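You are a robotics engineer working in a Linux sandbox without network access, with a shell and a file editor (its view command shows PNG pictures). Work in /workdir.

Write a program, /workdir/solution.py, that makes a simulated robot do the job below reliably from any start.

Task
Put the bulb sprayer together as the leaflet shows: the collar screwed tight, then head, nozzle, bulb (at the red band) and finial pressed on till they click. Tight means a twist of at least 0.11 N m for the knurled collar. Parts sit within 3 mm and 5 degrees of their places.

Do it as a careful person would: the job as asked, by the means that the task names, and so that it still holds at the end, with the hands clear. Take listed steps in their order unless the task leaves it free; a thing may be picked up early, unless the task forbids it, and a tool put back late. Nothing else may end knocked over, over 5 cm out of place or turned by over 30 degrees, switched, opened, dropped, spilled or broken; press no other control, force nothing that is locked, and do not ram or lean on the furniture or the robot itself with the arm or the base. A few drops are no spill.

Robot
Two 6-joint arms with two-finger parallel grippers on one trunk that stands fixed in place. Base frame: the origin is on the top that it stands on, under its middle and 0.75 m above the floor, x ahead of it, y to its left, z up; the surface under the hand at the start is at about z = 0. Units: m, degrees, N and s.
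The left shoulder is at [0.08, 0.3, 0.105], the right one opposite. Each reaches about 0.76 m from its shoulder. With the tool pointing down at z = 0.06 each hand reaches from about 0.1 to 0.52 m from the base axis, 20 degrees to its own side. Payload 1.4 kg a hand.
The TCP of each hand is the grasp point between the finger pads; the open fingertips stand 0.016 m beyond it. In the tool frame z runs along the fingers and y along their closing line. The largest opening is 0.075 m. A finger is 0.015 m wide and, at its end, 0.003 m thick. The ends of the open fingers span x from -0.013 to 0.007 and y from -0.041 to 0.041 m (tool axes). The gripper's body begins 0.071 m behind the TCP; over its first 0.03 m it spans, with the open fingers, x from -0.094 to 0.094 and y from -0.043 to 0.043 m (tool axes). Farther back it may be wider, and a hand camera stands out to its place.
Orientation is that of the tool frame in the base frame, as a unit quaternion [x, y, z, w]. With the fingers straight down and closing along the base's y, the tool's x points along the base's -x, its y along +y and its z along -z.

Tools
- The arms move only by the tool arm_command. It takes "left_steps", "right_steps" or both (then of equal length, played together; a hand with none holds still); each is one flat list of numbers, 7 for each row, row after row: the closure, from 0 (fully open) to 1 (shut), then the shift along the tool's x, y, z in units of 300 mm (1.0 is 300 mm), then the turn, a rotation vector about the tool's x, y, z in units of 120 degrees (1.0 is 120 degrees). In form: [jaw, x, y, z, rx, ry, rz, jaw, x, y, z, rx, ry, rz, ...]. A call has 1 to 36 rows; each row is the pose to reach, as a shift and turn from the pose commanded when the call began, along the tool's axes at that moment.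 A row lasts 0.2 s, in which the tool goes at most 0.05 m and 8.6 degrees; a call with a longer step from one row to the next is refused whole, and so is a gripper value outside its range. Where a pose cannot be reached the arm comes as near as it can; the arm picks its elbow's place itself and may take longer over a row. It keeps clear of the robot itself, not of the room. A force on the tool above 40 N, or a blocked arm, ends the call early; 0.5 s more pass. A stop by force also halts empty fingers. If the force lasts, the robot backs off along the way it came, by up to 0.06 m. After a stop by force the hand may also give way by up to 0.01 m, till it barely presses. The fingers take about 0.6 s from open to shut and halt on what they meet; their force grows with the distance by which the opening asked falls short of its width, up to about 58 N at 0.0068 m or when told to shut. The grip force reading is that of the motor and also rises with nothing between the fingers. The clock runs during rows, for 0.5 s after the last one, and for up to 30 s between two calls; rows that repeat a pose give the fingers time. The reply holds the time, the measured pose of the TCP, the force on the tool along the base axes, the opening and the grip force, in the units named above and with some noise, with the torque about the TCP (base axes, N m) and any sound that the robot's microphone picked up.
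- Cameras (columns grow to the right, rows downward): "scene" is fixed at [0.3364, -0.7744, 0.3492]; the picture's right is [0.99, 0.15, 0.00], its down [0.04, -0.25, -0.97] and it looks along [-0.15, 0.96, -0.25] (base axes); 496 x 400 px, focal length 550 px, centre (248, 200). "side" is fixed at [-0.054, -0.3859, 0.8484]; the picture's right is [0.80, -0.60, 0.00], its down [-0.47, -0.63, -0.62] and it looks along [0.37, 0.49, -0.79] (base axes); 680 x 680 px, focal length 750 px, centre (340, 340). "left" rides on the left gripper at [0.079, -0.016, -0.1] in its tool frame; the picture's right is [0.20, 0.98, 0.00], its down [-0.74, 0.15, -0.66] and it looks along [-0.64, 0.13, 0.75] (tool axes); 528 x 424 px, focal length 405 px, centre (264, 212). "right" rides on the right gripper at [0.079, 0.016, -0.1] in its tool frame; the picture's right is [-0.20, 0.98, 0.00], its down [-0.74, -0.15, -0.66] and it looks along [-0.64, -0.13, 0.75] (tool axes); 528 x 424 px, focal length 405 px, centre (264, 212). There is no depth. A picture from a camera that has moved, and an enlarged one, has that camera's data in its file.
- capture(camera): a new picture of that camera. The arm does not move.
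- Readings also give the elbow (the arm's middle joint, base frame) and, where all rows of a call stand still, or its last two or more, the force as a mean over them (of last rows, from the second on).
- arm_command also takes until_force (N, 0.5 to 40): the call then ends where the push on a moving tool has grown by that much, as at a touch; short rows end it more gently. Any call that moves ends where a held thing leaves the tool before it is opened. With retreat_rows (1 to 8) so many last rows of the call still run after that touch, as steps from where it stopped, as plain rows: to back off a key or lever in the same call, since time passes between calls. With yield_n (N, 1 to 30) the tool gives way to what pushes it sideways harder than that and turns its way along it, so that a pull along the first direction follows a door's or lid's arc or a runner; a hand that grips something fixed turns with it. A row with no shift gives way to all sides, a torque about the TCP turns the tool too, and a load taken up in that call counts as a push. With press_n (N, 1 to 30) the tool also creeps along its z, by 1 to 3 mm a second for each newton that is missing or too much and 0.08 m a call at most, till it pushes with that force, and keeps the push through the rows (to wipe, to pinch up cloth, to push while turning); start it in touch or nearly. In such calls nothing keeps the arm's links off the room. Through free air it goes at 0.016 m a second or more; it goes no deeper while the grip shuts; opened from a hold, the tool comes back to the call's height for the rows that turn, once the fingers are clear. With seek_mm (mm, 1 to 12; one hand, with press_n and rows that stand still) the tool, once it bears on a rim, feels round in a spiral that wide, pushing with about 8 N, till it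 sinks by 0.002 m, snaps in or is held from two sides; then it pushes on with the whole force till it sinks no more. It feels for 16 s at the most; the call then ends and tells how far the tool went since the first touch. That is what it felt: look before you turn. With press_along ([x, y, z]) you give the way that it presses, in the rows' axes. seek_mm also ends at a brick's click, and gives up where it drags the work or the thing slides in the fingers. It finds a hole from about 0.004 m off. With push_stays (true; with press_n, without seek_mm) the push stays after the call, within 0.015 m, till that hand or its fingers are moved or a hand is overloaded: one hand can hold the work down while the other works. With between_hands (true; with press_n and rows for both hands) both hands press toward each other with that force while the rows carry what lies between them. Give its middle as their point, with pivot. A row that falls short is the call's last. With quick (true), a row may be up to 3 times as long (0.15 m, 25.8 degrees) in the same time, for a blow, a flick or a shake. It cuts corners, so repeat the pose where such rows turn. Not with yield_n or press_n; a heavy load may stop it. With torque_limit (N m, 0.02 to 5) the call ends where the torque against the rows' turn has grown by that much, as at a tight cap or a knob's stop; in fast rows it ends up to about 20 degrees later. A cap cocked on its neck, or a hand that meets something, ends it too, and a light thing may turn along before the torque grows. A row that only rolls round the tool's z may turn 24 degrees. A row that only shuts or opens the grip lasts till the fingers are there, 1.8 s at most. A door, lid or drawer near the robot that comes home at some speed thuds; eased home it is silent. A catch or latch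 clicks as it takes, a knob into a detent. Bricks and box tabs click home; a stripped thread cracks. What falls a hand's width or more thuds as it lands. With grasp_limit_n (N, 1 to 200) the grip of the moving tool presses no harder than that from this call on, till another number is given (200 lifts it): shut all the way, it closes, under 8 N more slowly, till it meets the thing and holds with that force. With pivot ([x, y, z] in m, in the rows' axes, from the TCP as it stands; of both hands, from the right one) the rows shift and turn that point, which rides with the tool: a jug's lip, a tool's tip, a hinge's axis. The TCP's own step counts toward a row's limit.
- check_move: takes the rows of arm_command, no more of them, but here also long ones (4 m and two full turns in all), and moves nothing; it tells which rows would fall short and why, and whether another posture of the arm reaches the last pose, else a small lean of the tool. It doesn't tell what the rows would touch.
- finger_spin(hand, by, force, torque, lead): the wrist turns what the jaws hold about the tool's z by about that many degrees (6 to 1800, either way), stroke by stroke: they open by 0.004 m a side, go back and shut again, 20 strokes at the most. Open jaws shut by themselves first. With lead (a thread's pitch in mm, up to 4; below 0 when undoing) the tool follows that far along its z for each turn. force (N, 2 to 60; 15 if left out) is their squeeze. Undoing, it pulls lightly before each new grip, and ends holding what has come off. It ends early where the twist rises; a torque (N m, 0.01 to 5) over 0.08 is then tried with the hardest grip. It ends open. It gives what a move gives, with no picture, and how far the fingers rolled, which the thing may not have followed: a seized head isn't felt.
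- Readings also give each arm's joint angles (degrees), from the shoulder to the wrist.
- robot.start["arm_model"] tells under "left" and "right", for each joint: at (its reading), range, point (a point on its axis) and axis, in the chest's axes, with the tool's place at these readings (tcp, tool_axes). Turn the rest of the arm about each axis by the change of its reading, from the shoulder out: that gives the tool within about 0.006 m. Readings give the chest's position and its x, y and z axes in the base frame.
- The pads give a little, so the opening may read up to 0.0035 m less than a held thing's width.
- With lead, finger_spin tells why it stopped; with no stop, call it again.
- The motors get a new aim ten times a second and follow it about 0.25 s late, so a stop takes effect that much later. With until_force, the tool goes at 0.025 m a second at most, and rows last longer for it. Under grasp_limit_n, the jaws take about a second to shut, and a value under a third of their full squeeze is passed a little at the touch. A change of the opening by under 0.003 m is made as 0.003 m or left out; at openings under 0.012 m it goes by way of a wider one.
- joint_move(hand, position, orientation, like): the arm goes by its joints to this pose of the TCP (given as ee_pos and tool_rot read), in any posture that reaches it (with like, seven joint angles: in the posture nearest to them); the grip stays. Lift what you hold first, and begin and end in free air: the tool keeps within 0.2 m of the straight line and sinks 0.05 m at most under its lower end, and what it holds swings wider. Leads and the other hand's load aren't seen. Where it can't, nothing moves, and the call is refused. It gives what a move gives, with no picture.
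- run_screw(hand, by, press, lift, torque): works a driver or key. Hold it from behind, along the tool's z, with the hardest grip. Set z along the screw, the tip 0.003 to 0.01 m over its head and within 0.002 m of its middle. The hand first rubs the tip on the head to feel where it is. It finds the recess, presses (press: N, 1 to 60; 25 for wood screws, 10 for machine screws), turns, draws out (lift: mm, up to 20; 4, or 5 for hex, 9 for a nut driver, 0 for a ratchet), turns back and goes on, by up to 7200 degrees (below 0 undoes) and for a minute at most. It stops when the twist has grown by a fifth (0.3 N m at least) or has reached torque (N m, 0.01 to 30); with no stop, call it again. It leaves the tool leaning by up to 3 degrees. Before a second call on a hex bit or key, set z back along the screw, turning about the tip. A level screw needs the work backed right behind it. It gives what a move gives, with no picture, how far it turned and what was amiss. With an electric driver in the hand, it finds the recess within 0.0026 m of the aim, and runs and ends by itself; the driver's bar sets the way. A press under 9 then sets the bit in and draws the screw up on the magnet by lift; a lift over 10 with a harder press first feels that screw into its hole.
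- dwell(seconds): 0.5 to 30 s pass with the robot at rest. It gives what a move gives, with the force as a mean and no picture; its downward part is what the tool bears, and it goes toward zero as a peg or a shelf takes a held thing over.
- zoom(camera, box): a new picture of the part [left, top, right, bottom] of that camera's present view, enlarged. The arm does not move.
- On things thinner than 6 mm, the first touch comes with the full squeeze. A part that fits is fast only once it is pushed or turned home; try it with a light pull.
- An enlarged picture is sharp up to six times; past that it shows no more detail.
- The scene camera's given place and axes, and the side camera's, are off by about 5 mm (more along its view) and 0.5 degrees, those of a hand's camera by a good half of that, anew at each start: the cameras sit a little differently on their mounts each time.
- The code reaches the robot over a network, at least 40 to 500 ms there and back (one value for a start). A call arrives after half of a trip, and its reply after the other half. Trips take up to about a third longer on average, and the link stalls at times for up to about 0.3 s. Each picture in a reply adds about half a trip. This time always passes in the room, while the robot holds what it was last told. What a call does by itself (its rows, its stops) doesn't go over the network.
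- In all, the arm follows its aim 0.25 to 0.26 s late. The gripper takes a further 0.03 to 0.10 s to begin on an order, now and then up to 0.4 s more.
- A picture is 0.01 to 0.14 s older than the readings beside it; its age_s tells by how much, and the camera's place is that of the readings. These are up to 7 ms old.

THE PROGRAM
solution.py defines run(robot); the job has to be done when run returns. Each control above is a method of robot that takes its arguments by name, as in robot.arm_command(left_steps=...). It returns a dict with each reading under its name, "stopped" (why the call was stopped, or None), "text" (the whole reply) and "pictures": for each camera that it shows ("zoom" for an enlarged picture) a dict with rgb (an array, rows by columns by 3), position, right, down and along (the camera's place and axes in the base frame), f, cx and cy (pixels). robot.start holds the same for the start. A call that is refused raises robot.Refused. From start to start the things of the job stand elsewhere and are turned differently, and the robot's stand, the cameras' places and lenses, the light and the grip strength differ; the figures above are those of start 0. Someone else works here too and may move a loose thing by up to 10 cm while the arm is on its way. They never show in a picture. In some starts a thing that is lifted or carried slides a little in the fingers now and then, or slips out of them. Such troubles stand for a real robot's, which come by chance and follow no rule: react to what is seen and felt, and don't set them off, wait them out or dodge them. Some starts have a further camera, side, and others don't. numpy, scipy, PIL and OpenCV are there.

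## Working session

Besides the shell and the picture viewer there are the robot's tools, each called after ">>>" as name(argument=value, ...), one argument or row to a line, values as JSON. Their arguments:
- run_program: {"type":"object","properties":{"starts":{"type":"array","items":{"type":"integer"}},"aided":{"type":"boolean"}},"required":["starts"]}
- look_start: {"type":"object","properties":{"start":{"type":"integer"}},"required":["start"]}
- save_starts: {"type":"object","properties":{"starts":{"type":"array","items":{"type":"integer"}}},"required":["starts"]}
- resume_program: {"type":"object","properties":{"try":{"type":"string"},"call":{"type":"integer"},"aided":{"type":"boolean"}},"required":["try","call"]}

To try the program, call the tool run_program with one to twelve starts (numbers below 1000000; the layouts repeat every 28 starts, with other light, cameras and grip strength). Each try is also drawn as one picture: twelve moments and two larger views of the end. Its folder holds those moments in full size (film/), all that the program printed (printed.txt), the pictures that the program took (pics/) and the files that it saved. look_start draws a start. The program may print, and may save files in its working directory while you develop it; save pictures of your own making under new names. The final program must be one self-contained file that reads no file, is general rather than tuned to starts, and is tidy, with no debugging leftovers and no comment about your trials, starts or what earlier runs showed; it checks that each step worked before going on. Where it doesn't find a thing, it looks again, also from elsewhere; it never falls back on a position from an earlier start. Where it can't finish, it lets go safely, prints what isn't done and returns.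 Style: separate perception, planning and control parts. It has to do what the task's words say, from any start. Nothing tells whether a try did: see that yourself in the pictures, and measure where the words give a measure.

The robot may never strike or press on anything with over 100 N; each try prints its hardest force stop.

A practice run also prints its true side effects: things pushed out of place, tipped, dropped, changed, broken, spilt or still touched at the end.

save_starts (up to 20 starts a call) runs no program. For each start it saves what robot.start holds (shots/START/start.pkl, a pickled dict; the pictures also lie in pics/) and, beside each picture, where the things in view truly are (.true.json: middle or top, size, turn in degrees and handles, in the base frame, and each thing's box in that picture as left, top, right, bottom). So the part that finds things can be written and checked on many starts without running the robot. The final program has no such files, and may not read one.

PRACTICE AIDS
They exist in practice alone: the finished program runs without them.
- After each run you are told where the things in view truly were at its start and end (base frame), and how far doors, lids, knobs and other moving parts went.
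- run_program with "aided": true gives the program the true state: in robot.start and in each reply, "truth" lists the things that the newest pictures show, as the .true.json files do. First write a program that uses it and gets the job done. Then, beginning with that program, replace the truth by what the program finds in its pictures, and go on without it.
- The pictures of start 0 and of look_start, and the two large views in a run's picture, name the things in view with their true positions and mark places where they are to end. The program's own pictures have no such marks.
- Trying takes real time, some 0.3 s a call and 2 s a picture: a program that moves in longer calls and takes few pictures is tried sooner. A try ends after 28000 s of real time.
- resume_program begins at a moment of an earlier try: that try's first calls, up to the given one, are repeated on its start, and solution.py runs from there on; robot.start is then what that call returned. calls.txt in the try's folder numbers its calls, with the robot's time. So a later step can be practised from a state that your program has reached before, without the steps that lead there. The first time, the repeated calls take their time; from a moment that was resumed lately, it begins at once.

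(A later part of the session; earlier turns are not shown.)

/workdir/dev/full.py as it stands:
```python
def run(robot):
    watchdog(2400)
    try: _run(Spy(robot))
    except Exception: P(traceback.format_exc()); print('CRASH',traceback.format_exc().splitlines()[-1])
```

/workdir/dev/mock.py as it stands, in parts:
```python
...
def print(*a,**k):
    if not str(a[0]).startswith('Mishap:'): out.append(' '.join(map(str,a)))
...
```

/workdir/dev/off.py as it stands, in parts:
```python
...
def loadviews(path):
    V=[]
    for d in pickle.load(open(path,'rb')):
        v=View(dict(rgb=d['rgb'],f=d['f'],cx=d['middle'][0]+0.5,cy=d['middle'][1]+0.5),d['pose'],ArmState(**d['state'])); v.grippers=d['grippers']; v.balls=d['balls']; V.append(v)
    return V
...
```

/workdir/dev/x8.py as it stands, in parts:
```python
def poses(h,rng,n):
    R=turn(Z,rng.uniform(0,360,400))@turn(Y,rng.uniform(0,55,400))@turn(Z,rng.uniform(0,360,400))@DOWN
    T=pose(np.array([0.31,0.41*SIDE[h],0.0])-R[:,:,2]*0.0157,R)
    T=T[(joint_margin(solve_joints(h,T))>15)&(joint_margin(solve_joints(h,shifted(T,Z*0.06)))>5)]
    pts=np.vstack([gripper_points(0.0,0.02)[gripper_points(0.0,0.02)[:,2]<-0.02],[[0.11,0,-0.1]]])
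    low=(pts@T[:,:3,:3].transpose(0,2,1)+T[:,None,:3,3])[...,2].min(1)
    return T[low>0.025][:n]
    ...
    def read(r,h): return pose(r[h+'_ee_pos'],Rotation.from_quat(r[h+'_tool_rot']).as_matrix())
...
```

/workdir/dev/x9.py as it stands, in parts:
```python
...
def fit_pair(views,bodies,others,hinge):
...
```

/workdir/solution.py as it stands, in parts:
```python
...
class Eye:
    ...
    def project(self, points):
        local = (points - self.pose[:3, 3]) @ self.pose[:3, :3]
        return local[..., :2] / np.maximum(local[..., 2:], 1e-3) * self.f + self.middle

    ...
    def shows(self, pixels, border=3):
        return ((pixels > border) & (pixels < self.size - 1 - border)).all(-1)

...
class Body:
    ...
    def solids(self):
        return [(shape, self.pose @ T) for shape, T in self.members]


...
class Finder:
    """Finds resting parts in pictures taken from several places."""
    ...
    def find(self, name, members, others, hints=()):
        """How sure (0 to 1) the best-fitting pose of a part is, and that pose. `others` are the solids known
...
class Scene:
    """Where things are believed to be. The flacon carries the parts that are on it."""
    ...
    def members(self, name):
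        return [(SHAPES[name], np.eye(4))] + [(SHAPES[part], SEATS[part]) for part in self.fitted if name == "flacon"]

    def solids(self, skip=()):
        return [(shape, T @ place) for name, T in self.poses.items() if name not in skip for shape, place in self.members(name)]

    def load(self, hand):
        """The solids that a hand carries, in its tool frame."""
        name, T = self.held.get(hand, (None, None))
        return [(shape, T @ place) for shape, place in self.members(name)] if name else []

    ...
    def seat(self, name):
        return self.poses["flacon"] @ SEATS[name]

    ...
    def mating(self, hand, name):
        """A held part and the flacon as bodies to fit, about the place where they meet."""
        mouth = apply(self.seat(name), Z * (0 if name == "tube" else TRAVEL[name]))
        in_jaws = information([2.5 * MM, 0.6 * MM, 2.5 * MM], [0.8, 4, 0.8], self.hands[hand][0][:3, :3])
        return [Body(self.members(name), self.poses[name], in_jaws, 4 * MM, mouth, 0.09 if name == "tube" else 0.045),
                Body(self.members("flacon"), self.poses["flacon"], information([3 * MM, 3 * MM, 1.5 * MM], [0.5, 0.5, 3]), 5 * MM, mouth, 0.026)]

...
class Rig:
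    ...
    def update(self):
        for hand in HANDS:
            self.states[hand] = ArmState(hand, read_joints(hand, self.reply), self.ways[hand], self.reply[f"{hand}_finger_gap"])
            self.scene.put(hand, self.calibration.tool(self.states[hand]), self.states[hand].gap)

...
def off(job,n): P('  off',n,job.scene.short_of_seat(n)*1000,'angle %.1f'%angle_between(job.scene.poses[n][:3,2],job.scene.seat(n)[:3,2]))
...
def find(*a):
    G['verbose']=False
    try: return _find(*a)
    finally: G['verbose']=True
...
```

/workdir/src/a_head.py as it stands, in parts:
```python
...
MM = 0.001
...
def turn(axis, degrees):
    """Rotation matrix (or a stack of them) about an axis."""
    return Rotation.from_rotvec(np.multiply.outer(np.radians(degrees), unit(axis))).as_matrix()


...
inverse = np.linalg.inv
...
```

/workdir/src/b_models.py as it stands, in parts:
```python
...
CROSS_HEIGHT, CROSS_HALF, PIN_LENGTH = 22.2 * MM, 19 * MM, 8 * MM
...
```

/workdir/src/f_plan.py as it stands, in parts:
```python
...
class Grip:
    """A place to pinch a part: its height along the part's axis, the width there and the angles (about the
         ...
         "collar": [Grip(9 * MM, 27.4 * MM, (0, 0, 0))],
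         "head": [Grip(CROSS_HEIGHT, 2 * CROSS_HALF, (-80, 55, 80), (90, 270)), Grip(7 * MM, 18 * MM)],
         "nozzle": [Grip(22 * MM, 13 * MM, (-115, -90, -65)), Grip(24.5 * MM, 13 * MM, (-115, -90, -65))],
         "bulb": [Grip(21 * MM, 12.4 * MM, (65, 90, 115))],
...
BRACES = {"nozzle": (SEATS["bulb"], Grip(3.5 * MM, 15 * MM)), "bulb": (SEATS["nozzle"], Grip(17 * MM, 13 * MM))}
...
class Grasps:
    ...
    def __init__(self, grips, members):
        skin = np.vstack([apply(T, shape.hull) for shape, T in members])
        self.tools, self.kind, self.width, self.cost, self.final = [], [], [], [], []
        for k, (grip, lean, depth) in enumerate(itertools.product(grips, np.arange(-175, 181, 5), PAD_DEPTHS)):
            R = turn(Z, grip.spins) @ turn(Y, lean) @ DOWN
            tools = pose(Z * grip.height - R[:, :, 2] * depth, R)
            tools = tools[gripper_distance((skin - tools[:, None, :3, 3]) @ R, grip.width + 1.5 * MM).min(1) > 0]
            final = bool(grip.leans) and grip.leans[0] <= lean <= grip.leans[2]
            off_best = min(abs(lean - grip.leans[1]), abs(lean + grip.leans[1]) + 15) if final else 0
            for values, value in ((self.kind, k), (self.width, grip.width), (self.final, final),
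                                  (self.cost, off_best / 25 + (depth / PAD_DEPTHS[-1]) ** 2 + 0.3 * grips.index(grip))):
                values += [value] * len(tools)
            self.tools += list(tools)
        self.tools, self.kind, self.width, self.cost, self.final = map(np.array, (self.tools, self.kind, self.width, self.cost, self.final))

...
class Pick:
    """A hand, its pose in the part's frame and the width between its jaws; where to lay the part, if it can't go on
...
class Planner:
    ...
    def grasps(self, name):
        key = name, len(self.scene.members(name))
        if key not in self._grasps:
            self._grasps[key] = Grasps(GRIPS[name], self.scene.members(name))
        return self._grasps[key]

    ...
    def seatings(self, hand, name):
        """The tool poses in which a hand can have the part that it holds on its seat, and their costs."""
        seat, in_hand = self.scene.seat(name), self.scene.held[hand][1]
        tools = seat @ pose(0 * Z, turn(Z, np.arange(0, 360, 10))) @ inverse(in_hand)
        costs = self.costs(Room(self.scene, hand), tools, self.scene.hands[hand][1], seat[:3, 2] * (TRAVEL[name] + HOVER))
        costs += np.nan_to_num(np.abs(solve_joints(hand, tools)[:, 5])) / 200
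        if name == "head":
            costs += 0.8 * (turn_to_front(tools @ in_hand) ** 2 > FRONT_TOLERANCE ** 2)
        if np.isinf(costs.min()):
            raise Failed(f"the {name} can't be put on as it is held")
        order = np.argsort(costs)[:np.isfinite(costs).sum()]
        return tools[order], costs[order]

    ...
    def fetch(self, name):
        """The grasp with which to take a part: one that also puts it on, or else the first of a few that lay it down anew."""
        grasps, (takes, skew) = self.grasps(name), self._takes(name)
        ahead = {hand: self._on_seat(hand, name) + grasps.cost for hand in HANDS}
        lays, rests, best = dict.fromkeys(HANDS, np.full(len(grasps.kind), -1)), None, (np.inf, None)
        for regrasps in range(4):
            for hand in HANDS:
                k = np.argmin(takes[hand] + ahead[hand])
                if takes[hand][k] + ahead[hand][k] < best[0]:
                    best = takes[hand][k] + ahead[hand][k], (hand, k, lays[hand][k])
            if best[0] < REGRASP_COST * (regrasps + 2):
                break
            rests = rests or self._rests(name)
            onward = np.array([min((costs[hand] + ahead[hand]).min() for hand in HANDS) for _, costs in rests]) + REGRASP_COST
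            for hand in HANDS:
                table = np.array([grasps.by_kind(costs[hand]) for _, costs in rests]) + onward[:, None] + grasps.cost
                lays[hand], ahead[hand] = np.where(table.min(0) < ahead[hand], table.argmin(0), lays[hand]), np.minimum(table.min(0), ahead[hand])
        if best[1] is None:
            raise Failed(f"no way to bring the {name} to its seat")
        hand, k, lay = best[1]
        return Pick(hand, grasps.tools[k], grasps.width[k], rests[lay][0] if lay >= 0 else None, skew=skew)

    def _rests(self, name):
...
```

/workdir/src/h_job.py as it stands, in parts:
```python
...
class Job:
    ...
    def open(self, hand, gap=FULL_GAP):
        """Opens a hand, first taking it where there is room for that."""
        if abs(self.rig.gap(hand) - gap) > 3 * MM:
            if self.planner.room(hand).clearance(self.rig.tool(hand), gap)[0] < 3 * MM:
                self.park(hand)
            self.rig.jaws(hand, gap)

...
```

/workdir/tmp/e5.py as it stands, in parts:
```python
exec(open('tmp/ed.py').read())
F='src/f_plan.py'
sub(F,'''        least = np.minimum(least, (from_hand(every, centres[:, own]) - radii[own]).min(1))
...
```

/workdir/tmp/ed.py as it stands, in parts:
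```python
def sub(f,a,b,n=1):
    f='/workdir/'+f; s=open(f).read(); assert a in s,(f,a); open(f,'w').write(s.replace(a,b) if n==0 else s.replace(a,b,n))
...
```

```bash
cd /workdir; cat src/c_percept.py; cat src/e_find.py
```

```text
# ======================================================================================
# Perception
# ======================================================================================

def ramp(value, low, high):
    return np.clip((value - low) / (high - low), 0, 1)


def sample(image, pixels):
    """Bilinear look-up of an image at pixels (n, m, 2)."""
    pixels = np.ascontiguousarray(pixels, np.float32)
    return cv2.remap(image, pixels[..., 0], pixels[..., 1], cv2.INTER_LINEAR, borderMode=cv2.BORDER_REPLICATE)


def information(shift, turn_degrees, frame=np.eye(3)):
    """Information matrix for independent errors along and about the axes of a frame."""
    both = np.kron(np.eye(2), frame)
    return both / np.r_[np.ones(3) * shift, np.radians(np.ones(3) * turn_degrees)] ** 2 @ both.T


# How far a camera may be off: the one whose arm is the measure for the moment, and any other.
FIRM, LOOSE = information(0.05 * MM, 0.01), information(1.5 * MM, 0.3)


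class Eye:
    """A pinhole camera, with how far its pose may be off and the grippers (pose, gap) and arms that may stand in its way."""

    def __init__(self, picture, where):
        self.pose, self.f = where, picture["f"]
        self.middle, self.size = np.array([picture["cx"], picture["cy"]]) - 0.5, np.array(picture["rgb"].shape[1::-1])
        self.grippers, self.balls = [], np.zeros((0, 4))
        self.slack = LOOSE

    def project(self, points):
        local = (points - self.pose[:3, 3]) @ self.pose[:3, :3]
        return local[..., :2] / np.maximum(local[..., 2:], 1e-3) * self.f + self.middle

    def rays(self, pixels):
        flat = (np.asarray(pixels, float) - self.middle) / self.f
        return np.concatenate([flat, np.ones_like(flat[..., :1])], -1) @ self.pose[:3, :3].T

    def on_level(self, pixels, height):
        rays = self.rays(pixels)
        return self.pose[:3, 3] + rays * (height - self.pose[2, 3]) / np.minimum(rays[..., 2:], -1e-3)

    def shows(self, pixels, border=3):
        return ((pixels > border) & (pixels < self.size - 1 - border)).all(-1)

    def scale_at(self, point):
        """Pixels for each metre at a point."""
        return self.f / max((point - self.pose[:3, 3]) @ self.pose[:3, 2], 0.02)


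class View(Eye):
    """A picture from a hand's camera, with the arm's state when it was taken."""

    def __init__(self, picture, where, state):
        super().__init__(picture, where)
        self.rgb, self.state = np.asarray(picture["rgb"]), state
        self._materials = self._marks = None

    def channels(self, blur):
        """Brightness, redness and yellowness; the last two hardly depend on the exposure."""
        logs = np.log(cv2.GaussianBlur(self.rgb.astype(np.float32), (0, 0), blur) + 12)
        return cv2.transform(logs, np.array([[0.33, 0.34, 0.33], [1, -1, 0], [0, 1, -1]], np.float32))

    def materials(self):
        """For each material, how much each pixel looks like it (0 to 1)."""
        if self._materials is None:
            bright, red, yellow = cv2.split(self.channels(0.8))
            looks = np.zeros((9,) + bright.shape, np.float32)
            plain = ramp(np.hypot(red, yellow), 0.3, 0.15)
            looks[BRASS] = np.maximum(ramp(yellow - 0.9 * np.maximum(red, 0), 0.1, 0.28), 0.7 * ramp(bright, 5.4, 5.5))
            looks[RED] = looks[GLASS] = ramp(red - 1.2 * np.maximum(yellow, 0), 0.12, 0.35)
            looks[GREEN] = ramp(-red, 0.2, 0.35)
            looks[SILVER] = looks[WHITE] = plain * ramp(bright, 4.3, 4.8)
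            looks[WOOD] = ramp(yellow, 0.1, 0.2) * ramp(red, 0.05, 0.12)
            looks[DARK] = ramp(bright, 4.7, 4.3)
            self._materials = looks
        return self._materials

    def marks(self):
        """The same, but the metals count only where they stand out: brass by its colour, silver by its glints."""
        if self._marks is None:
            small = cv2.resize(self.rgb, None, fx=100 / self.f, fy=100 / self.f, interpolation=cv2.INTER_AREA)
            round_about = cv2.resize(cv2.medianBlur(small, 29), self.size.tolist()).astype(np.float32)
            change = np.log((cv2.GaussianBlur(self.rgb.astype(np.float32), (0, 0), 0.8) + 12) / (round_about + 12))
            bright = np.ascontiguousarray(self.channels(0.8)[..., 0])
            glints = cv2.GaussianBlur(np.abs(bright - cv2.GaussianBlur(bright, (0, 0), self.f / 160)), (0, 0), self.f / 250)
            self._marks = self.materials().copy()
            self._marks[BRASS] *= cv2.GaussianBlur(ramp(norm(change), 0.12, 0.35), (0, 0), 1.0)
            self._marks[[SILVER, WHITE]] *= ramp(glints, 0.025, 0.07)
        return self._marks

    def looks_like(self, materials, pixels):
        at = np.clip(np.rint(pixels).astype(int), 0, self.size - 1)
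        return self.materials()[materials, at[..., 1], at[..., 0]]


RAY_STEPS = np.r_[np.arange(0.6, 8, 0.8), np.geomspace(8.5, 150, 28)] * MM
EYE_STEPS = np.arange(76, 160, 4) * MM


def hidden(view, points, solids=()):
    """Whether points are hidden from a view by solids (shape, pose) or by the robot."""
    eye = view.pose[:3, 3]
    ways, lengths = unit(eye - points), norm(eye - points)
    path = points[:, None] + ways[:, None] * np.minimum(RAY_STEPS, lengths[:, None])[..., None]
    along = np.clip(ways @ view.balls[:, :3].T - (ways * points).sum(1)[:, None], 0, lengths[:, None])
    out = (norm(points[:, None] + along[..., None] * ways[:, None] - view.balls[:, :3]) < view.balls[:, 3]).any(1)
    for shape, T in solids:
        local = (path - T[:3, 3]) @ T[:3, :3]
        near = norm(local - shape.centre) < shape.radius
        inside = np.zeros(near.shape, bool)
        inside[near] = shape.distance(local[near]) < -0.22 * MM
        out |= inside.any(1)
    path = np.hstack([path, eye - ways[:, None] * np.minimum(EYE_STEPS, lengths[:, None])[..., None]])
    for T, gap in view.grippers:
        out |= (gripper_distance((path - T[:3, 3]) @ T[:3, :3], gap) < 0.5 * MM).any(1)
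    return out


@dataclass
class Body:
    """Parts that move as one, with how far (shift and turn, as 6 x 6 information) their pose may be off, how far to
    search for them, and the centre and extent of the region that matters. A fit fills in the rest."""
    members: list
    pose: np.ndarray
    information: np.ndarray
    reach: float = 3 * MM
    centre: np.ndarray = None
    extent: float = np.inf
    support: float = 0.0
    colour: float = 0.0

    def __post_init__(self):
        if self.centre is None:
            self.centre = np.mean([apply(T, shape.centre) for shape, T in self.solids()], axis=0)

    def solids(self):
        return [(shape, self.pose @ T) for shape, T in self.members]


class Outline:
    """The edges of a body as one view should show them."""

    def __init__(self, view, body, solids, count):
        rows = []
        for shape, T in body.solids():
            spacing = np.clip(max(min(shape.radius, body.extent) * 12 / count, 3 / view.scale_at(T[:3, 3])), 0.6 * MM, 2.5 * MM)
            local = shape.edges(apply(inverse(T), view.pose[:3, 3]), spacing)
            rows.append(np.column_stack([apply(T, local[:, :3]), local[:, 3:6] @ T[:3, :3].T, local[:, 6:9] @ T[:3, :3].T, local[:, 9:]]))
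        rows = np.vstack(rows)
        rows = rows[view.shows(view.project(rows[:, :3])) & (norm(rows[:, :3] - body.centre) < body.extent)]
        rows = rows[~hidden(view, rows[:, :3], solids)]
        self.view, self.points = view, rows[:, :3]
        self.material, self.beyond, self.crisp = rows[:, 9].astype(int), rows[:, 10].astype(int), rows[:, 11]
        self.pixels = view.project(self.points)
        self.tangents = unit(view.project(self.points + 1e-4 * rows[:, 3:6]) - self.pixels)
        self.normals = self.tangents[:, ::-1] * [1, -1]
        inward = view.project(self.points + 1e-4 * rows[:, 6:9]) - self.pixels
        self.normals *= np.where((self.normals * inward).sum(1) > 0, -1, 1)[:, None]
        self.scale = view.scale_at(self.points.mean(0)) if len(rows) else 1.0

    def strength(self, image, pixels, step):
        """How much each place (n, m, 2) looks like its edge, judged `step` pixels to either side of it."""
        across = self.normals[:, None] * step
        change = sample(image, pixels + across) - sample(image, pixels - across)
        size = norm(change * np.array([1, 1.6, 1.6], np.float32))
        inner = self.view.looks_like(self.material[:, None], pixels - 1.8 * across)
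        outer = self.view.looks_like(self.material[:, None], pixels + 1.8 * across)
        same = (self.beyond == self.material)[:, None]
        fits = np.where(same, 0.3 + 0.4 * np.maximum(inner, outer), (0.35 + 0.65 * inner) * (1 - 0.45 * outer))
        return size / (size + 0.15) * fits * self.view.shows(pixels, 1), size

    def best_shift(self, reach):
        """The shift in the picture, up to `reach` metres, that puts the outline on the most edges."""
        step = max(1.0, reach * self.scale / 14)
        grid = np.stack(np.meshgrid(*[np.arange(-14, 15) * step] * 2), -1).reshape(-1, 2)
        grid = grid[norm(grid) <= reach * self.scale + 1]
        score = self.crisp @ self.strength(self.view.channels(max(0.8, 0.5 * step)), self.pixels[:, None] + grid, max(1.0, 0.7 * step))[0]
        return grid[np.argmax(score * (1 - 0.15 * (norm(grid) / norm(grid).max()) ** 2))]

    def measure(self, image, reach):
        """For each point the way (pixels, along its normal) to the likeliest edge, and that edge's strength."""
        half = max(2.5, reach * self.scale)
        offsets = np.linspace(-half, half, 2 * int(np.ceil(half / 0.75)) + 1)
        places = self.pixels[:, None] + offsets[:, None] * self.normals[:, None]
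        found = [self.strength(image, places + along * self.tangents[:, None], 1.0) for along in (-1.5, 0, 1.5)]
        strength, size = np.mean(found, axis=0)
        peaks = (size[:, 1:-1] >= size[:, :-2]) & (size[:, 1:-1] >= size[:, 2:])
        rated = strength[:, 1:-1] * peaks
        best = np.argmax(rated * np.exp(-0.8 * (offsets[1:-1] / half) ** 2), axis=1)
        rows = np.arange(len(best))
        a, b, c = (size[rows, best + k] for k in range(3))
        fine = np.clip(0.5 * (a - c) / np.minimum(a - 2 * b + c, -1e-6), -0.5, 0.5)
        return offsets[best + 1] + fine * (offsets[1] - offsets[0]), rated[rows, best]

    def slopes(self, centre):
        """Pixels that each point moves along its normal for a twist about a centre."""
        R = self.view.pose[:3, :3]
        local = (self.points - self.view.pose[:3, 3]) @ R
        sideways = np.column_stack([self.normals, -(self.normals * local[:, :2]).sum(1) / local[:, 2]])
        shift = sideways * (self.view.f / local[:, 2:]) @ R.T
        return np.hstack([shift, np.cross(self.points - centre, shift)])


def colour_match(view, body, solids):
    """How many of the body's surface points the view should show, and the sum of how well their colours agree."""
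    seen, total = 0, 0.0
    for shape, T in body.solids():
        points, materials = apply(T, shape.skin[:, :3]), shape.skin[:, 6].astype(int)
        facing = (shape.skin[:, 3:6] @ T[:3, :3].T * unit(view.pose[:3, 3] - points)).sum(1)
        use = np.flatnonzero((facing > 0.3) & (materials != NONE) & view.shows(view.project(points)) & (norm(points - body.centre) < body.extent))
        use = use[~hidden(view, points[use], solids)]
        seen, total = seen + len(use), total + view.looks_like(materials[use], view.project(points[use])).sum()
    return seen, total


def fit_bodies(views, bodies, others=(), count=160):
    """Moves the bodies, and within their slack the views too, till the bodies' outlines lie on the pictures' edges."""
    middle = bodies[0].centre
    movers = [(b, b.pose, b.centre, b.information) for b in bodies] + [(v, v.pose, middle, v.slack) for v in views]
    images = [view.channels(0.8) for view in views]
    for reach in (None, 1.5 * MM, 1.0 * MM, 0.7 * MM, 0.45 * MM, 0.3 * MM, 0.3 * MM):
        solids = [solid for body in bodies for solid in body.solids()] + list(others)
        found = []
        for (b, body), (v, view) in itertools.product(enumerate(bodies), enumerate(views)):
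            outline = Outline(view, body, solids, count)
            if len(outline.points) < 8:
                continue
            if reach is None:
                way, weight = outline.normals @ outline.best_shift(body.reach), np.full(len(outline.points), 0.03)
            else:
                way, weight = outline.measure(images[v], reach)
            slope = np.zeros((len(way), 6 * len(movers)))
            slope[:, 6 * b:6 * b + 6] = outline.slopes(body.centre)
            slope[:, 6 * (len(bodies) + v):6 * (len(bodies) + v + 1)] = -outline.slopes(middle)
            width = max(0.7, 0.35 * (reach or body.reach) * outline.scale)
            found.append((slope, way, weight, outline.crisp, np.full(len(way), width), np.full(len(way), b)))
        if not found:
            return
        slope, way, weight, crisp, width, owner = map(np.concatenate, zip(*found))
        prior, pull = np.zeros((6 * len(movers),) * 2), np.zeros(6 * len(movers))
        for k, (mover, first, centre, known) in enumerate(movers):
            prior[6 * k:6 * k + 6, 6 * k:6 * k + 6] = known
            pull[6 * k:6 * k + 6] = known @ twist_between(mover.pose, first, centre)
        step = np.zeros(len(pull))
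        for _ in range(5):
            trust = weight * crisp / (width ** 2 + (way - slope @ step) ** 2) * (20 if reach is None else 0.5)
            normal = slope.T @ (slope * trust[:, None]) + prior
            step = np.linalg.solve(normal, slope.T @ (trust * way) + pull)
        for k, (mover, _, centre, _) in enumerate(movers):
            mover.pose = twisted(mover.pose, step[6 * k:6 * k + 6], centre)
    agrees = (np.abs(way - slope @ step) < 1.5 * width) & (weight > 0.12)
    for b, body in enumerate(bodies):
        seen, total = np.sum([colour_match(view, body, solids) for view in views], axis=0)
        body.support, body.colour = crisp @ (agrees & (owner == b)) / max(crisp @ (owner == b), 1), total / max(seen, 1)


def fit_pair(views, bodies, others, hinge):
    """Fits a held part and the thing that it goes on, from several guesses. The part may have swung in the jaws about
    the hinge, the thing may have been pushed aside, and the second camera is only roughly known."""
    best, seconds = [None, None], [(0, views[1].pose)]

    def score(body, first):
        off = twist_between(first.pose, body.pose, first.centre)
        return body.support + 0.5 * body.colour - 5 * norm(off[:3]) - 0.2 * norm(off[3:])

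    def attempt(*guesses):
        fitted = [replace(body, reach=reach) for body, reach in guesses]
        views[1].pose = max(seconds, key=lambda second: second[0])[1]
        fit_bodies(views, fitted, others)
        seconds.append((sum(map(score, fitted, bodies)), views[1].pose))
        for k in (0, 1):
            best[k] = max(fitted[k], best[k] or fitted[k], key=lambda body: score(body, bodies[k]))
        return fitted

    part, base = bodies
    attempt((part, 4 * MM), (base, 5 * MM))
    attempt((part, 1 * MM), (base, 1 * MM))
    if best[1].support < 0.62:
        attempt((best[0], 1 * MM), (base, 13 * MM))
    for swing in (0, -14, 14, -30, 30):
        if best[0].support < 0.55:
            swung = twisted(part.pose, np.r_[0, 0, 0, hinge[:3, 1] * np.radians(swing)], hinge[:3, 3])
            attempt((replace(part, pose=swung, information=part.information / 4), 9 * MM), (best[1], 1 * MM))
    return attempt((best[0], 1 * MM), (best[1], 1 * MM))


def doubt(eyes, bodies, axis):
    """The error that a fit from these eyes would leave in the shift between two bodies with a common centre, chiefly across an axis."""
    normal = block_diag(*[body.information for body in bodies], *[eye.slack for eye in eyes])
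    solids = [solid for body in bodies for solid in body.solids()]
    for (b, body), (v, eye) in itertools.product(enumerate(bodies), enumerate(eyes, 2)):
        outline = Outline(eye, body, solids, 60)
        slope = np.zeros((len(outline.points), len(normal)))
        slope[:, 6 * b:6 * b + 6] = outline.slopes(body.centre)
        slope[:, 6 * v:6 * v + 6] = -slope[:, 6 * b:6 * b + 6]
        normal += slope.T * outline.crisp @ slope
    between = np.eye(3, len(normal)) - np.eye(3, len(normal), 6)
    spread = between @ np.linalg.solve(normal, between.T)
    return np.sqrt(np.trace(spread) - 0.8 * axis @ spread @ axis)

EDGE_TILTS = {"ring": (28,), "head": (83, 127), "finial": (115,), "collar": (25,)}


def ground_height(board, points):
    local = (points - board[:3, 3]) @ board[:3, :2]
    return BOARD_TOP * (np.abs(local) < BOARD_HALF).all(-1)


def grounded(name, T, board):
    """The pose set down on the board or the table and, where that is flat, tipped into the way that the part rests."""
    shape = SHAPES[name]
    if name == "ring" and T[2, 2] < 0:
        T = T @ pose(2 * shape.centre, turn(X, 180))
    tilt, levels = angle_between(T[:3, 2], Z), np.unique(ground_height(board, apply(T, shape.hull)))
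    error = min((rest - tilt for rest in REST_TILTS[name]), key=abs)
    if abs(error) < (12 if len(levels) == 1 else 7):
        T = twisted(T, np.r_[0, 0, 0, unit(np.cross(Z, T[:3, 2])) * np.radians(error)], apply(T, shape.centre))
    return shifted(T, Z * min(levels - apply(T, shape.hull)[:, 2].min(), key=abs))


class Finder:
    """Finds resting parts in pictures taken from several places."""

    STEP = 4 * MM
    GRID = np.stack(np.meshgrid(np.arange(-0.06, 0.47, STEP), np.arange(-0.42, 0.47, STEP), [0], indexing="ij"), -1)[:, :, 0]
    SHIFTS = np.stack(np.meshgrid(np.arange(-4, 5), np.arange(-4, 5), [0]), -1).reshape(-1, 3) * 2 * MM

    def __init__(self, views, board):
        self.views, self.board = views, board
        self.ground = self.GRID + Z * ground_height(board, self.GRID)[..., None]
        self.weights = [self._weights(view) for view in views]

    def _weights(self, view):
        """How well a view shows each place of the grid."""
        points = self.ground[1::3, 1::3] + Z * 0.01
        seen = view.shows(view.project(points), 8)
        seen[seen] = ~hidden(view, points[seen])
        return cv2.resize(seen * np.minimum(0.25 / norm(points - view.pose[:3, 3]), 1.2) ** 2, self.GRID.shape[1::-1])

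    def shown(self, points):
        """How well the views together show some points."""
        cells = np.clip(np.rint((points - self.GRID[0, 0])[:, :2] / self.STEP).astype(int), 0, np.array(self.GRID.shape[:2]) - 1)
        return sum((weight[cells[:, 0], cells[:, 1]] for weight in self.weights), np.zeros(len(points)))

    def places(self, name, others):
        """The places where the views most agree in showing a patch of a part's materials."""
        shape = SHAPES[name]
        size = min(shape.radius, 0.03) / self.STEP
        points = self.ground + Z * (0.035 if name == "flacon" else 0.01)
        votes = sum(weight * sample(sum(float(share) * marks for share, marks in zip(shape.shares, view.marks()) if share), view.project(points))
                    for view, weight in zip(self.views, self.weights))
        votes = votes / (sum(self.weights) + 0.3) * ((self.GRID - self.board[:3, 3]) @ self.board[:3, 0] < BOARD_HALF[0] + 0.012)
        taken = np.zeros(votes.shape, np.uint8)
        for other, T in others:
            cells = np.clip(np.rint((apply(T, other.skin[:, :3]) - self.GRID[0, 0])[:, :2] / self.STEP).astype(int), 0, np.array(votes.shape) - 1)
            taken[cells[:, 0], cells[:, 1]] = 1
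        votes *= 1 - cv2.dilate(taken, np.ones((5, 5), np.uint8))
        votes = cv2.GaussianBlur(votes, (0, 0), 0.55 * size) - 0.7 * cv2.GaussianBlur(votes, (0, 0), 1.6 * size)
        found, best = [], votes.max()
        while len(found) < 3 and votes.max() > max(0.02, 0.35 * best):
            found.append(np.unravel_index(np.argmax(votes), votes.shape))
            votes *= norm(self.GRID - self.GRID[found[-1]]) > 1.5 * size * self.STEP
        return found

    def _views_of(self, cell):
        """Up to four views that show a place well and from different sides."""
        worth = np.array([weight[cell] for weight in self.weights])
        rays, chosen = unit([view.pose[:3, 3] - self.ground[cell] for view in self.views]), []
        while len(chosen) < 4 and worth.max() > 0.05:
            chosen.append(np.argmax(worth))
            worth = worth * np.minimum(norm(rays - rays[chosen[-1]]) / 0.4, 1) ** 0.5
        return [self.views[k] for k in chosen]

    @staticmethod
    def likeness(name, poses, views, shifts):
        """For each pose and each shift of it, how well the part's colours agree with the views."""
        shape = SHAPES[name]
        skin = shape.coloured[np.linspace(0, len(shape.coloured) - 1, 220).astype(int)]
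        materials, R = skin[:, 6].astype(int), poses[:, :3, :3].transpose(0, 2, 1)
        points, normals = skin[:, :3] @ R + poses[:, None, :3, 3], skin[:, 3:6] @ R
        rarity, middle, total = 1 + 1.5 * (shape.shares[materials] < 0.2), points.mean((0, 1)), 0
        for view in views:
            weights = np.maximum(normals @ unit(view.pose[:3, 3] - middle), 0) * rarity
            pixels = view.project(points).astype(np.float32)[:, None] + (view.project(middle + shifts) - view.project(middle)).astype(np.float32)[:, None]
            at = np.clip((pixels + 0.5).astype(int), 0, view.size - 1)
            total += (view.marks()[materials, at[..., 1], at[..., 0]] * weights[:, None]).sum(-1) / weights.sum(-1)[:, None]
        return total / len(views)

    def guesses(self, name, members, place, views):
        """For each way in which a part can rest about a place, the pose that agrees best with the views."""
        shape, found = SHAPES[name], []
        at_edge = np.ptp(ground_height(self.board, place + self.SHIFTS * 2.5)) > 0
        shifts = self.SHIFTS * (2 if name in ("tube", "bulb") else 1)
        for tilt in REST_TILTS[name] + (EDGE_TILTS.get(name, ()) if at_edge else ()):
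            poses = np.array([resting(name, place, tilt, yaw, spin) for spin in ((0, 180) if name == "head" and tilt else [0])
                              for yaw in (range(0, 360, 20) if tilt % 180 or name == "head" else [0])])
            hulls = shape.hull @ poses[:, :3, :3].transpose(0, 2, 1) + poses[:, None, :3, 3]
            poses[:, 2, 3] += np.minimum((ground_height(self.board, hulls) - hulls[..., 2]).max(1), 4 * MM)
            table = self.likeness(name, poses, views, shifts)
            best, shift = np.unravel_index(table.argmax(), table.shape)
            found.append((table.max(), shifted(poses[best], shifts[shift])))
        found = [T for score, T in found if score > 0.7 * max(score for score, _ in found)]
        if any(member is SHAPES["head"] for member, _ in members[1:]):
            turned = pose(found[0][:3, 3], turn(Z, np.arange(0, 360, 10)))
            return [turned[self.likeness("head", turned @ SEATS["head"], views, shifts).max(1).argmax()]]
        return found

    def _fit(self, name, members, T, views, others):
        body = Body(members, T, information([5 * MM, 5 * MM, 2.5 * MM], [0.5, 0.5, 6] if name == "flacon" else 6), 4 * MM)
        fit_bodies([copy.copy(view) for view in views], [body], others, 70)
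        rating = np.sqrt(body.support * self.likeness(name, body.pose[None], views, np.zeros((1, 3)))[0, 0]) * (1 - 0.3 / len(views) ** 2)
        self.trace(name, body, rating, views)
        inside = any(other.distance(apply(inverse(place) @ body.pose, SHAPES[name].skin[:, :3])).min() < -4 * MM for other, place in others)
        return 0.0 if inside else rating, body.pose

    def find(self, name, members, others, hints=()):
        """How sure (0 to 1) the best-fitting pose of a part is, and that pose. `others` are the solids known
        to be about, and `hints` are poses off the ground that it may have."""
        found = [(0.0, None)]
        for T in hints:
            views = self._views_of(np.unravel_index(np.argmin(norm(self.GRID - T[:3, 3] * [1, 1, 0])), self.GRID.shape[:2]))
            found += [self._fit(name, members, T, views, others)] if views else []
        for cell in self.places(name, others):
            views = self._views_of(cell)
            if views and max(rating for rating, _ in found) < 0.66:
                fits = [self._fit(name, members, T, views, others) for T in self.guesses(name, members, self.ground[cell], views)]
                found += [(rating, grounded(name, T, self.board)) for rating, T in fits]
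        return max(found, key=lambda option: option[0])

    def trace(self, *a):
        pass
```

```bash
cd /workdir; cat tmp/smoke.py; cat tmp/ed.py; cat dev/mock.py; cat dev/off.py
```

```text
import os
os.environ['OPENBLAS_NUM_THREADS']='1'
os.makedirs('/workdir/tmp/sm',exist_ok=True); os.chdir('/workdir/tmp/sm')
exec(open('/workdir/solution.py').read())
src=open('/workdir/dev/off.py').read(); exec(src[src.index('def loadviews'):])
run=glob.glob('/workdir/runs/029_start3*/')[0]
V=loadviews(run+'survey.pkl'); st=pickle.load(open(run+'ck_survey.pkl','rb'))
sc=Scene(); sc.__dict__.update(st['scene'])
print(Finder(V,sc.board).find('flacon',sc.members('flacon'),sc.solids()))
def sub(f,a,b,n=1):
    f='/workdir/'+f; s=open(f).read(); assert a in s,(f,a); open(f,'w').write(s.replace(a,b) if n==0 else s.replace(a,b,n))
def between(f,a,b,new):
    f='/workdir/'+f; s=open(f).read(); i=s.index(a); j=s.index(b,i) if b else len(s); open(f,'w').write(s[:i]+new+s[j:])
# dry run of the job's control flow with a perfect robot and blind perception:  mock.py LAYOUT|RUN_FOLDER [seed]
import os,sys
os.environ['OPENBLAS_NUM_THREADS']='1'
os.chdir('/workdir')
exec(open('tmp/p1.py').read().split("if __name__")[0])
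arg=sys.argv[1]; seed=int(sys.argv[2]) if len(sys.argv)>2 else 0
_truth=truth
def truth(s):
    T={}
    for f in glob.glob(f'shots/{s}/pics/*.true.json'):
        for t in json.load(open(f))['things']:
            if t['centre'][2]>-0.05: T[t['name'].split()[-1]]=t
    return T
class Robot:
    class Refused(Exception): pass
    def __init__(s):
        s.T={h:Planner.parking(h) for h in HANDS}; s.gap=dict.fromkeys(HANDS,FULL_GAP); s.width={h:0 for h in HANDS}; s.n=0; s.rows=0; s.start=dict(s.reply(),pictures=LENS)
    def reply(s):
        r=dict(text='',stopped=None,time_s=0)
        for h in HANDS:
            r[h+'_joint angles']=np.insert(solve_joints(h,s.T[h]),2,0); r[h+'_ee_pos']=s.T[h][:3,3]; r[h+'_tool_rot']=Rotation.from_matrix(s.T[h][:3,:3]).as_quat(); r[h+'_finger_gap']=s.gap[h]; r[h+'_ft_force']=np.zeros(3)
        return r
    def arm_command(s,**k):
        s.n+=1
        for h in HANDS:
            if h+'_steps' in k:
                R=np.reshape(k[h+'_steps'],(-1,7)); assert 1<=len(R)<=36; s.rows+=len(R); last=np.eye(4)
                for r in R:
                    D=pose(r[1:4]*0.3,Rotation.from_rotvec(np.radians(r[4:]*120)).as_matrix()); d=inverse(last)@D; last=D
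                    v=np.degrees(Rotation.from_matrix(d[:3,:3]).as_rotvec())
                    if norm(d[:3,3])>0.05 or norm(v)>8.6: print('   STEP TOO LONG',norm(d[:3,3]),v); raise s.Refused('long')
                s.T[h]=s.T[h]@D; s.gap[h]=max((1-r[0])*FULL_GAP,s.width[h] if r[0]==1 else 0)
        return s.reply()
rb=Robot(); job=Job(rb); out=[]
if arg.isdigit(): sc,_=world(int(arg),seed); W=sc.poses; B=sc.board
else:
    st=pickle.load(open(arg,'rb')); W=st['poses']; B=st['board']
def survey(j):
    j.scene.board=B; j.scene.poses.update(W); j.rig.update()
STEPS[0]=('find',survey)
Job.recheck=lambda j,n,h: j.around(n,0.008)
def measure(j,h,n): j.scene.mating(h,n)
Job.measure=measure
PICK=[]; _take=Job.take
def take(j,n,p):
    PICK.append((n,p.__dict__)); rb.width[p.hand]=p.width; out.append(n[:3]+':'+desc(p,j.scene,n).replace('lean ','').replace(' tilt ','/')); _take(j,n,p)
Job.take=take
_gc=Job.grip_collar
def gc(j,h,t): rb.width[h]=COLLAR_WIDTH; out.append('gc%s%d'%(h[0],len(t))); return _gc(j,h,t)
Job.grip_collar=gc
def push(r,*a): r.clicks+=1
Rig.push=push
def screw(r,h,tools,*a): r.follow(h,tools); return job.turned>600
Rig.screw=screw
def locate(j,n,views=()): out.append('LOCATE '+n); j.doubted.discard(n)
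Job.locate=locate
import traceback
def note(j,w,*a):
    if w=='mishap' and os.environ.get('DUMP'):
        pickle.dump(dict(cal=j.calibration.__dict__,scene=j.scene.__dict__,lens=LENS,pick=PICK[-1] if PICK else None),open('tmp/mock%s.pkl'%arg,'wb')); _p(arg,*out,a[0],flush=True); os._exit(0)
    if w=='mishap': out.append('\n   MISHAP %s | %s\n'%(a[0],' < '.join('%s:%d'%(f.name,f.lineno) for f in traceback.extract_tb(a[0].__traceback__)[::-1][:4])))
Job.note=note
_J=Job; Job=lambda r: job
t0=time.time(); _p=print
def print(*a,**k):
    if not str(a[0]).startswith('Mishap:'): out.append(' '.join(map(str,a)))
try: run(rb)
except Exception: out.append(traceback.format_exc())
_p(arg,*out,'| calls %d rows %d %.0fs'%(rb.n,rb.rows,time.time()-t0),flush=True)
# offline helpers
import os,sys,glob,pickle,json,time
os.environ.setdefault('OPENBLAS_NUM_THREADS','1')
for f in sorted(glob.glob('/workdir/src/[a-z]_*.py')): exec(compile(open(f).read(),f,'exec'))
np.set_printoptions(precision=4,suppress=True,linewidth=170)
def oldviews(run):
    L=pickle.load(open(run+'/log.pkl','rb')); V=[]; last={}; way={}
    for e in L:
        h=e['cam']; p=e['pic']; G=pose(p['position'],axes(p['along'],np.asarray(p['right']))); v=View(p,G,None); v.given=G; v.hand=h; q=solve_joints(h,v.given@inverse(camera_mount(h)))
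        w=way.get(h,np.zeros(6)); d=q-last.get(h,q); w=np.where(np.abs(d)>0.5,np.sign(d),w); way[h]=w; last[h]=q
        v.state=ArmState(h,q,w,e['st'][h+'_finger_gap']); v.tag=e['tag']; v.truth=e['st'].get('truth'); V.append(v)
    return V
def draw(view,bodies,others=(),k=1):
    im=cv2.resize(view.rgb,None,fx=k,fy=k,interpolation=cv2.INTER_CUBIC); solids=[s for b in bodies for s in b.solids()]+list(others)
    for b,c in zip(bodies,[(0,255,0),(0,255,255),(255,0,255),(255,255,0)]*5):
        o=Outline(view,b,solids,160)
        for u in (o.pixels+0.5)*k-0.5: cv2.circle(im,tuple(int(x) for x in np.rint(u*16)),14,c,-1,cv2.LINE_AA,4)
    return im
def sheet(ims,cols,w=None,out='/workdir/tmp/a.png'):
    if w: ims=[cv2.resize(i,(w,int(w*424/528)),interpolation=cv2.INTER_AREA) for i in ims]
    ims=list(ims)
    while len(ims)%cols: ims.append(ims[0]*0)
    cv2.imwrite(out,np.vstack([np.hstack(ims[i:i+cols]) for i in range(0,len(ims),cols)])[:,:,::-1])
def label(im,t): cv2.putText(im,t,(3,20),0,0.6,(0,0,0),4); cv2.putText(im,t,(3,20),0,0.6,(255,255,0),1); return im
def loadviews(path):
    V=[]
    for d in pickle.load(open(path,'rb')):
        v=View(dict(rgb=d['rgb'],f=d['f'],cx=d['middle'][0]+0.5,cy=d['middle'][1]+0.5),d['pose'],ArmState(**d['state'])); v.grippers=d['grippers']; v.balls=d['balls']; V.append(v)
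    return V
def load_ck(path):
    st=pickle.load(open(path,'rb')); cal=Calibration(); cal.__dict__.update(st['cal']); sc=Scene(); sc.__dict__.update(st['scene'])
    return sc,Planner(sc,cal,st['lens'])
```

```bash
cd /workdir; cat > tmp/e1.py <<'E'
exec(open('/workdir/tmp/ed.py').read())
F='src/f_plan.py'
sub(F,'''"head": [Grip(CROSS_HEIGHT, 2 * CROSS_HALF, (-80, 55, 80), (90, 270)), Grip(7 * MM, 18 * MM)],''',
'''"head": [Grip(CROSS_HEIGHT, 2 * CROSS_HALF, (-80, 55, 80), (90, 270)),
                  *[Grip(7 * MM, 18 * MM, (), (spin, spin + 180)) for spin in range(0, 180, 15)]],''')
sub(F,"0.3 * grips.index(grip)","0.3 * (grip is not grips[0])")
sub(F,"turn(Z, np.arange(0, 360, 10))) @ inverse(in_hand)","turn(Z, np.arange(0, 360, 10 if name in BRACES else 5))) @ inverse(in_hand)")
sub(F,'''        return Pick(hand, grasps.tools[k], grasps.width[k], rests[lay][0] if lay >= 0 else None, skew=skew)
''','''        pick = Pick(hand, grasps.tools[k], grasps.width[k], skew=skew)
        if lay >= 0:
            rest, costs = rests[lay]
            laid = np.argmin(np.where(grasps.kind == grasps.kind[k], costs[hand], np.inf))
            pick.lay = rest @ grasps.tools[laid] @ inverse(pick.grasp)
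        return pick
''')
E
python3 tmp/e1.py; dev/mk.sh dev/dbg.py dev/x9.py dev/full.py; ls runs/030*/ | head -80; cat src/b_models.py | grep -n "REST_TILTS\|def resting" -A3 | head -30
```

```text
2393 solution.py
runs/030_start16/:
calls.txt
ck_fitcollar.pkl
ck_fitring.pkl
ck_fittube.pkl
ck_mishap189.pkl
ck_mishap244.pkl
ck_mishap263.pkl
ck_mishap274.pkl
ck_mishap286.pkl
ck_mishap304.pkl
ck_mishap52.pkl
ck_survey.pkl
film
film.png
fit017_flacon.jpg
fit018_ring.jpg
fit022_ring.jpg
fit023_ring.jpg
fit024_ring.jpg
fit025_ring.jpg
fit026_ring.jpg
fit027_ring.jpg
fit028_ring.jpg
fit029_ring.jpg
fit030_ring.jpg
fit031_ring.jpg
fit032_ring.jpg
fit033_tube.jpg
fit034_tube.jpg
fit035_tube.jpg
fit036_tube.jpg
fit037_tube.jpg
fit038_tube.jpg
fit039_tube.jpg
fit040_tube.jpg
fit041_collar.jpg
fit042_collar.jpg
fit043_collar.jpg
fit044_collar.jpg
fit045_collar.jpg
fit046_collar.jpg
fit047_collar.jpg
fit048_collar.jpg
fit054_flacon.jpg
fit057_flacon.jpg
fit059_flacon.jpg
fit061_flacon.jpg
fit064_flacon.jpg
log.txt
pics
printed.txt
solution.py
survey.pkl
views_flacon_200.pkl
views_flacon_207.pkl
views_flacon_231.pkl
views_flacon_254.pkl
views_flacon_261.pkl
views_flacon_272.pkl
views_flacon_284.pkl
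views_flacon_295.pkl
views_flacon_302.pkl
views_ring_61.pkl

runs/030_start22/:
calls.txt
ck_fitbulb.pkl
ck_fitcollar.pkl
ck_fitfinial.pkl
ck_fithead.pkl
ck_fitnozzle.pkl
ck_fitring.pkl
ck_fittube.pkl
ck_mishap104.pkl
ck_mishap189.pkl
ck_mishap191.pkl
ck_mishap313.pkl
ck_mishap393.pkl
ck_mishap449.pkl
146:REST_TILTS = {"flacon": (0,), "ring": (0, 90), "tube": (83.5, 104), "collar": (0, 180, 90), "head": (101, 0), "nozzle": (90,),
147-              "bulb": (72, 90), "finial": (99, 81, 0, 180)}
148-
149-
150:def resting(name, place, tilt, yaw, spin=0):
151-    """Pose of a part with its middle over a place on the top that bears it."""
152-    shape, R = SHAPES[name], turn(Z, yaw) @ turn(X, tilt) @ turn(Z, spin)
153-    return pose(place - R @ shape.centre * [1, 1, 0] - Z * (shape.hull @ R[2]).min(), R)
```

```bash
cd /workdir; (timeout 200 python3 dev/mock.py 2 & timeout 200 python3 dev/mock.py 5; wait)
```

```text
2 fla:r -10/9 LAY rin:l 0/0 tub:l -15/14 col:l 0/0 gcl32 gcl32 gcl32 gcl32 gcl32 hea:r -75/25 noz:r -90/0 fla:l 20/19 bul:r 90/0 fla:l -10/75 fin:l -150/29 LAY fin:r -75/24 The sprayer is together. | calls 164 rows 1243 50s
5 fla:l -10/9 LAY rin:l 0/0 tub:l -15/14 col:l -30/29 LAY col:l 0/0 gcl32 gcl32 gcl32 gcl32 gcl32 hea:r -100/0 LAY hea:l 75/25 gcl19 noz:r -90/0 fla:l -5/15 bul:r 90/0 fla:l -5/60 fin:l -75/24 The sprayer is together. | calls 181 rows 1342 56s
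```

```bash
cd /workdir; cat > tmp/smoke.py <<'E'
import os
os.environ['OPENBLAS_NUM_THREADS']='1'
os.makedirs('/workdir/tmp/sm',exist_ok=True); os.chdir('/workdir/tmp/sm')
exec(open('/workdir/solution.py').read())
src=open('/workdir/dev/off.py').read(); exec(src[src.index('def loadviews'):])
run=glob.glob('/workdir/runs/030_start5*/')[0]
V=loadviews(run+'survey.pkl'); st=pickle.load(open(run+'ck_survey.pkl','rb'))
sc=Scene(); sc.__dict__.update(st['scene'])
print(Finder(V,sc.board).find('flacon',sc.members('flacon'),sc.solids()))
sc.poses['ring']=sc.seat('ring'); 
b=sc.mating('left','ring')
W=sorted(V,key=lambda v:-v.shows(v.project(sc.poses['flacon'][:3,3]),40).astype(int))[:2]
t=time.time(); print(fit_pair(W,b,sc.solids(['ring','flacon']),sc.poses['ring'])[1].support,time.time()-t)
E
timeout 100 python3 tmp/smoke.py; cat tmp/sm/log.txt | tail -5
```

```text
(0.0, None)
0.7971014492753623 1.3782179355621338
    cand flacon 258,74 t0 r0.77 s0.76 c0.89 v4
    cand flacon 314,-131 t0 r0.28 s0.28 c0.29 v4
  pair000 x8 ring d[-1.1 -0.2 -0.2] a2.0 s0.45 c0.08; flacon d[0.1 1.4 0.5] a0.6 s0.80 c1.00; view [-0.  0. -0.]
```

```bash
cd /workdir; cp -r src tmp/src_b031; (for l in 10 3 1 4 6 7 8 9 11 12 13 14 17 19 20 21 24 26; do timeout 300 python3 dev/mock.py $l 1; done > tmp/mock_all.txt 2>&1 &)
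```

```text
(no output)
```

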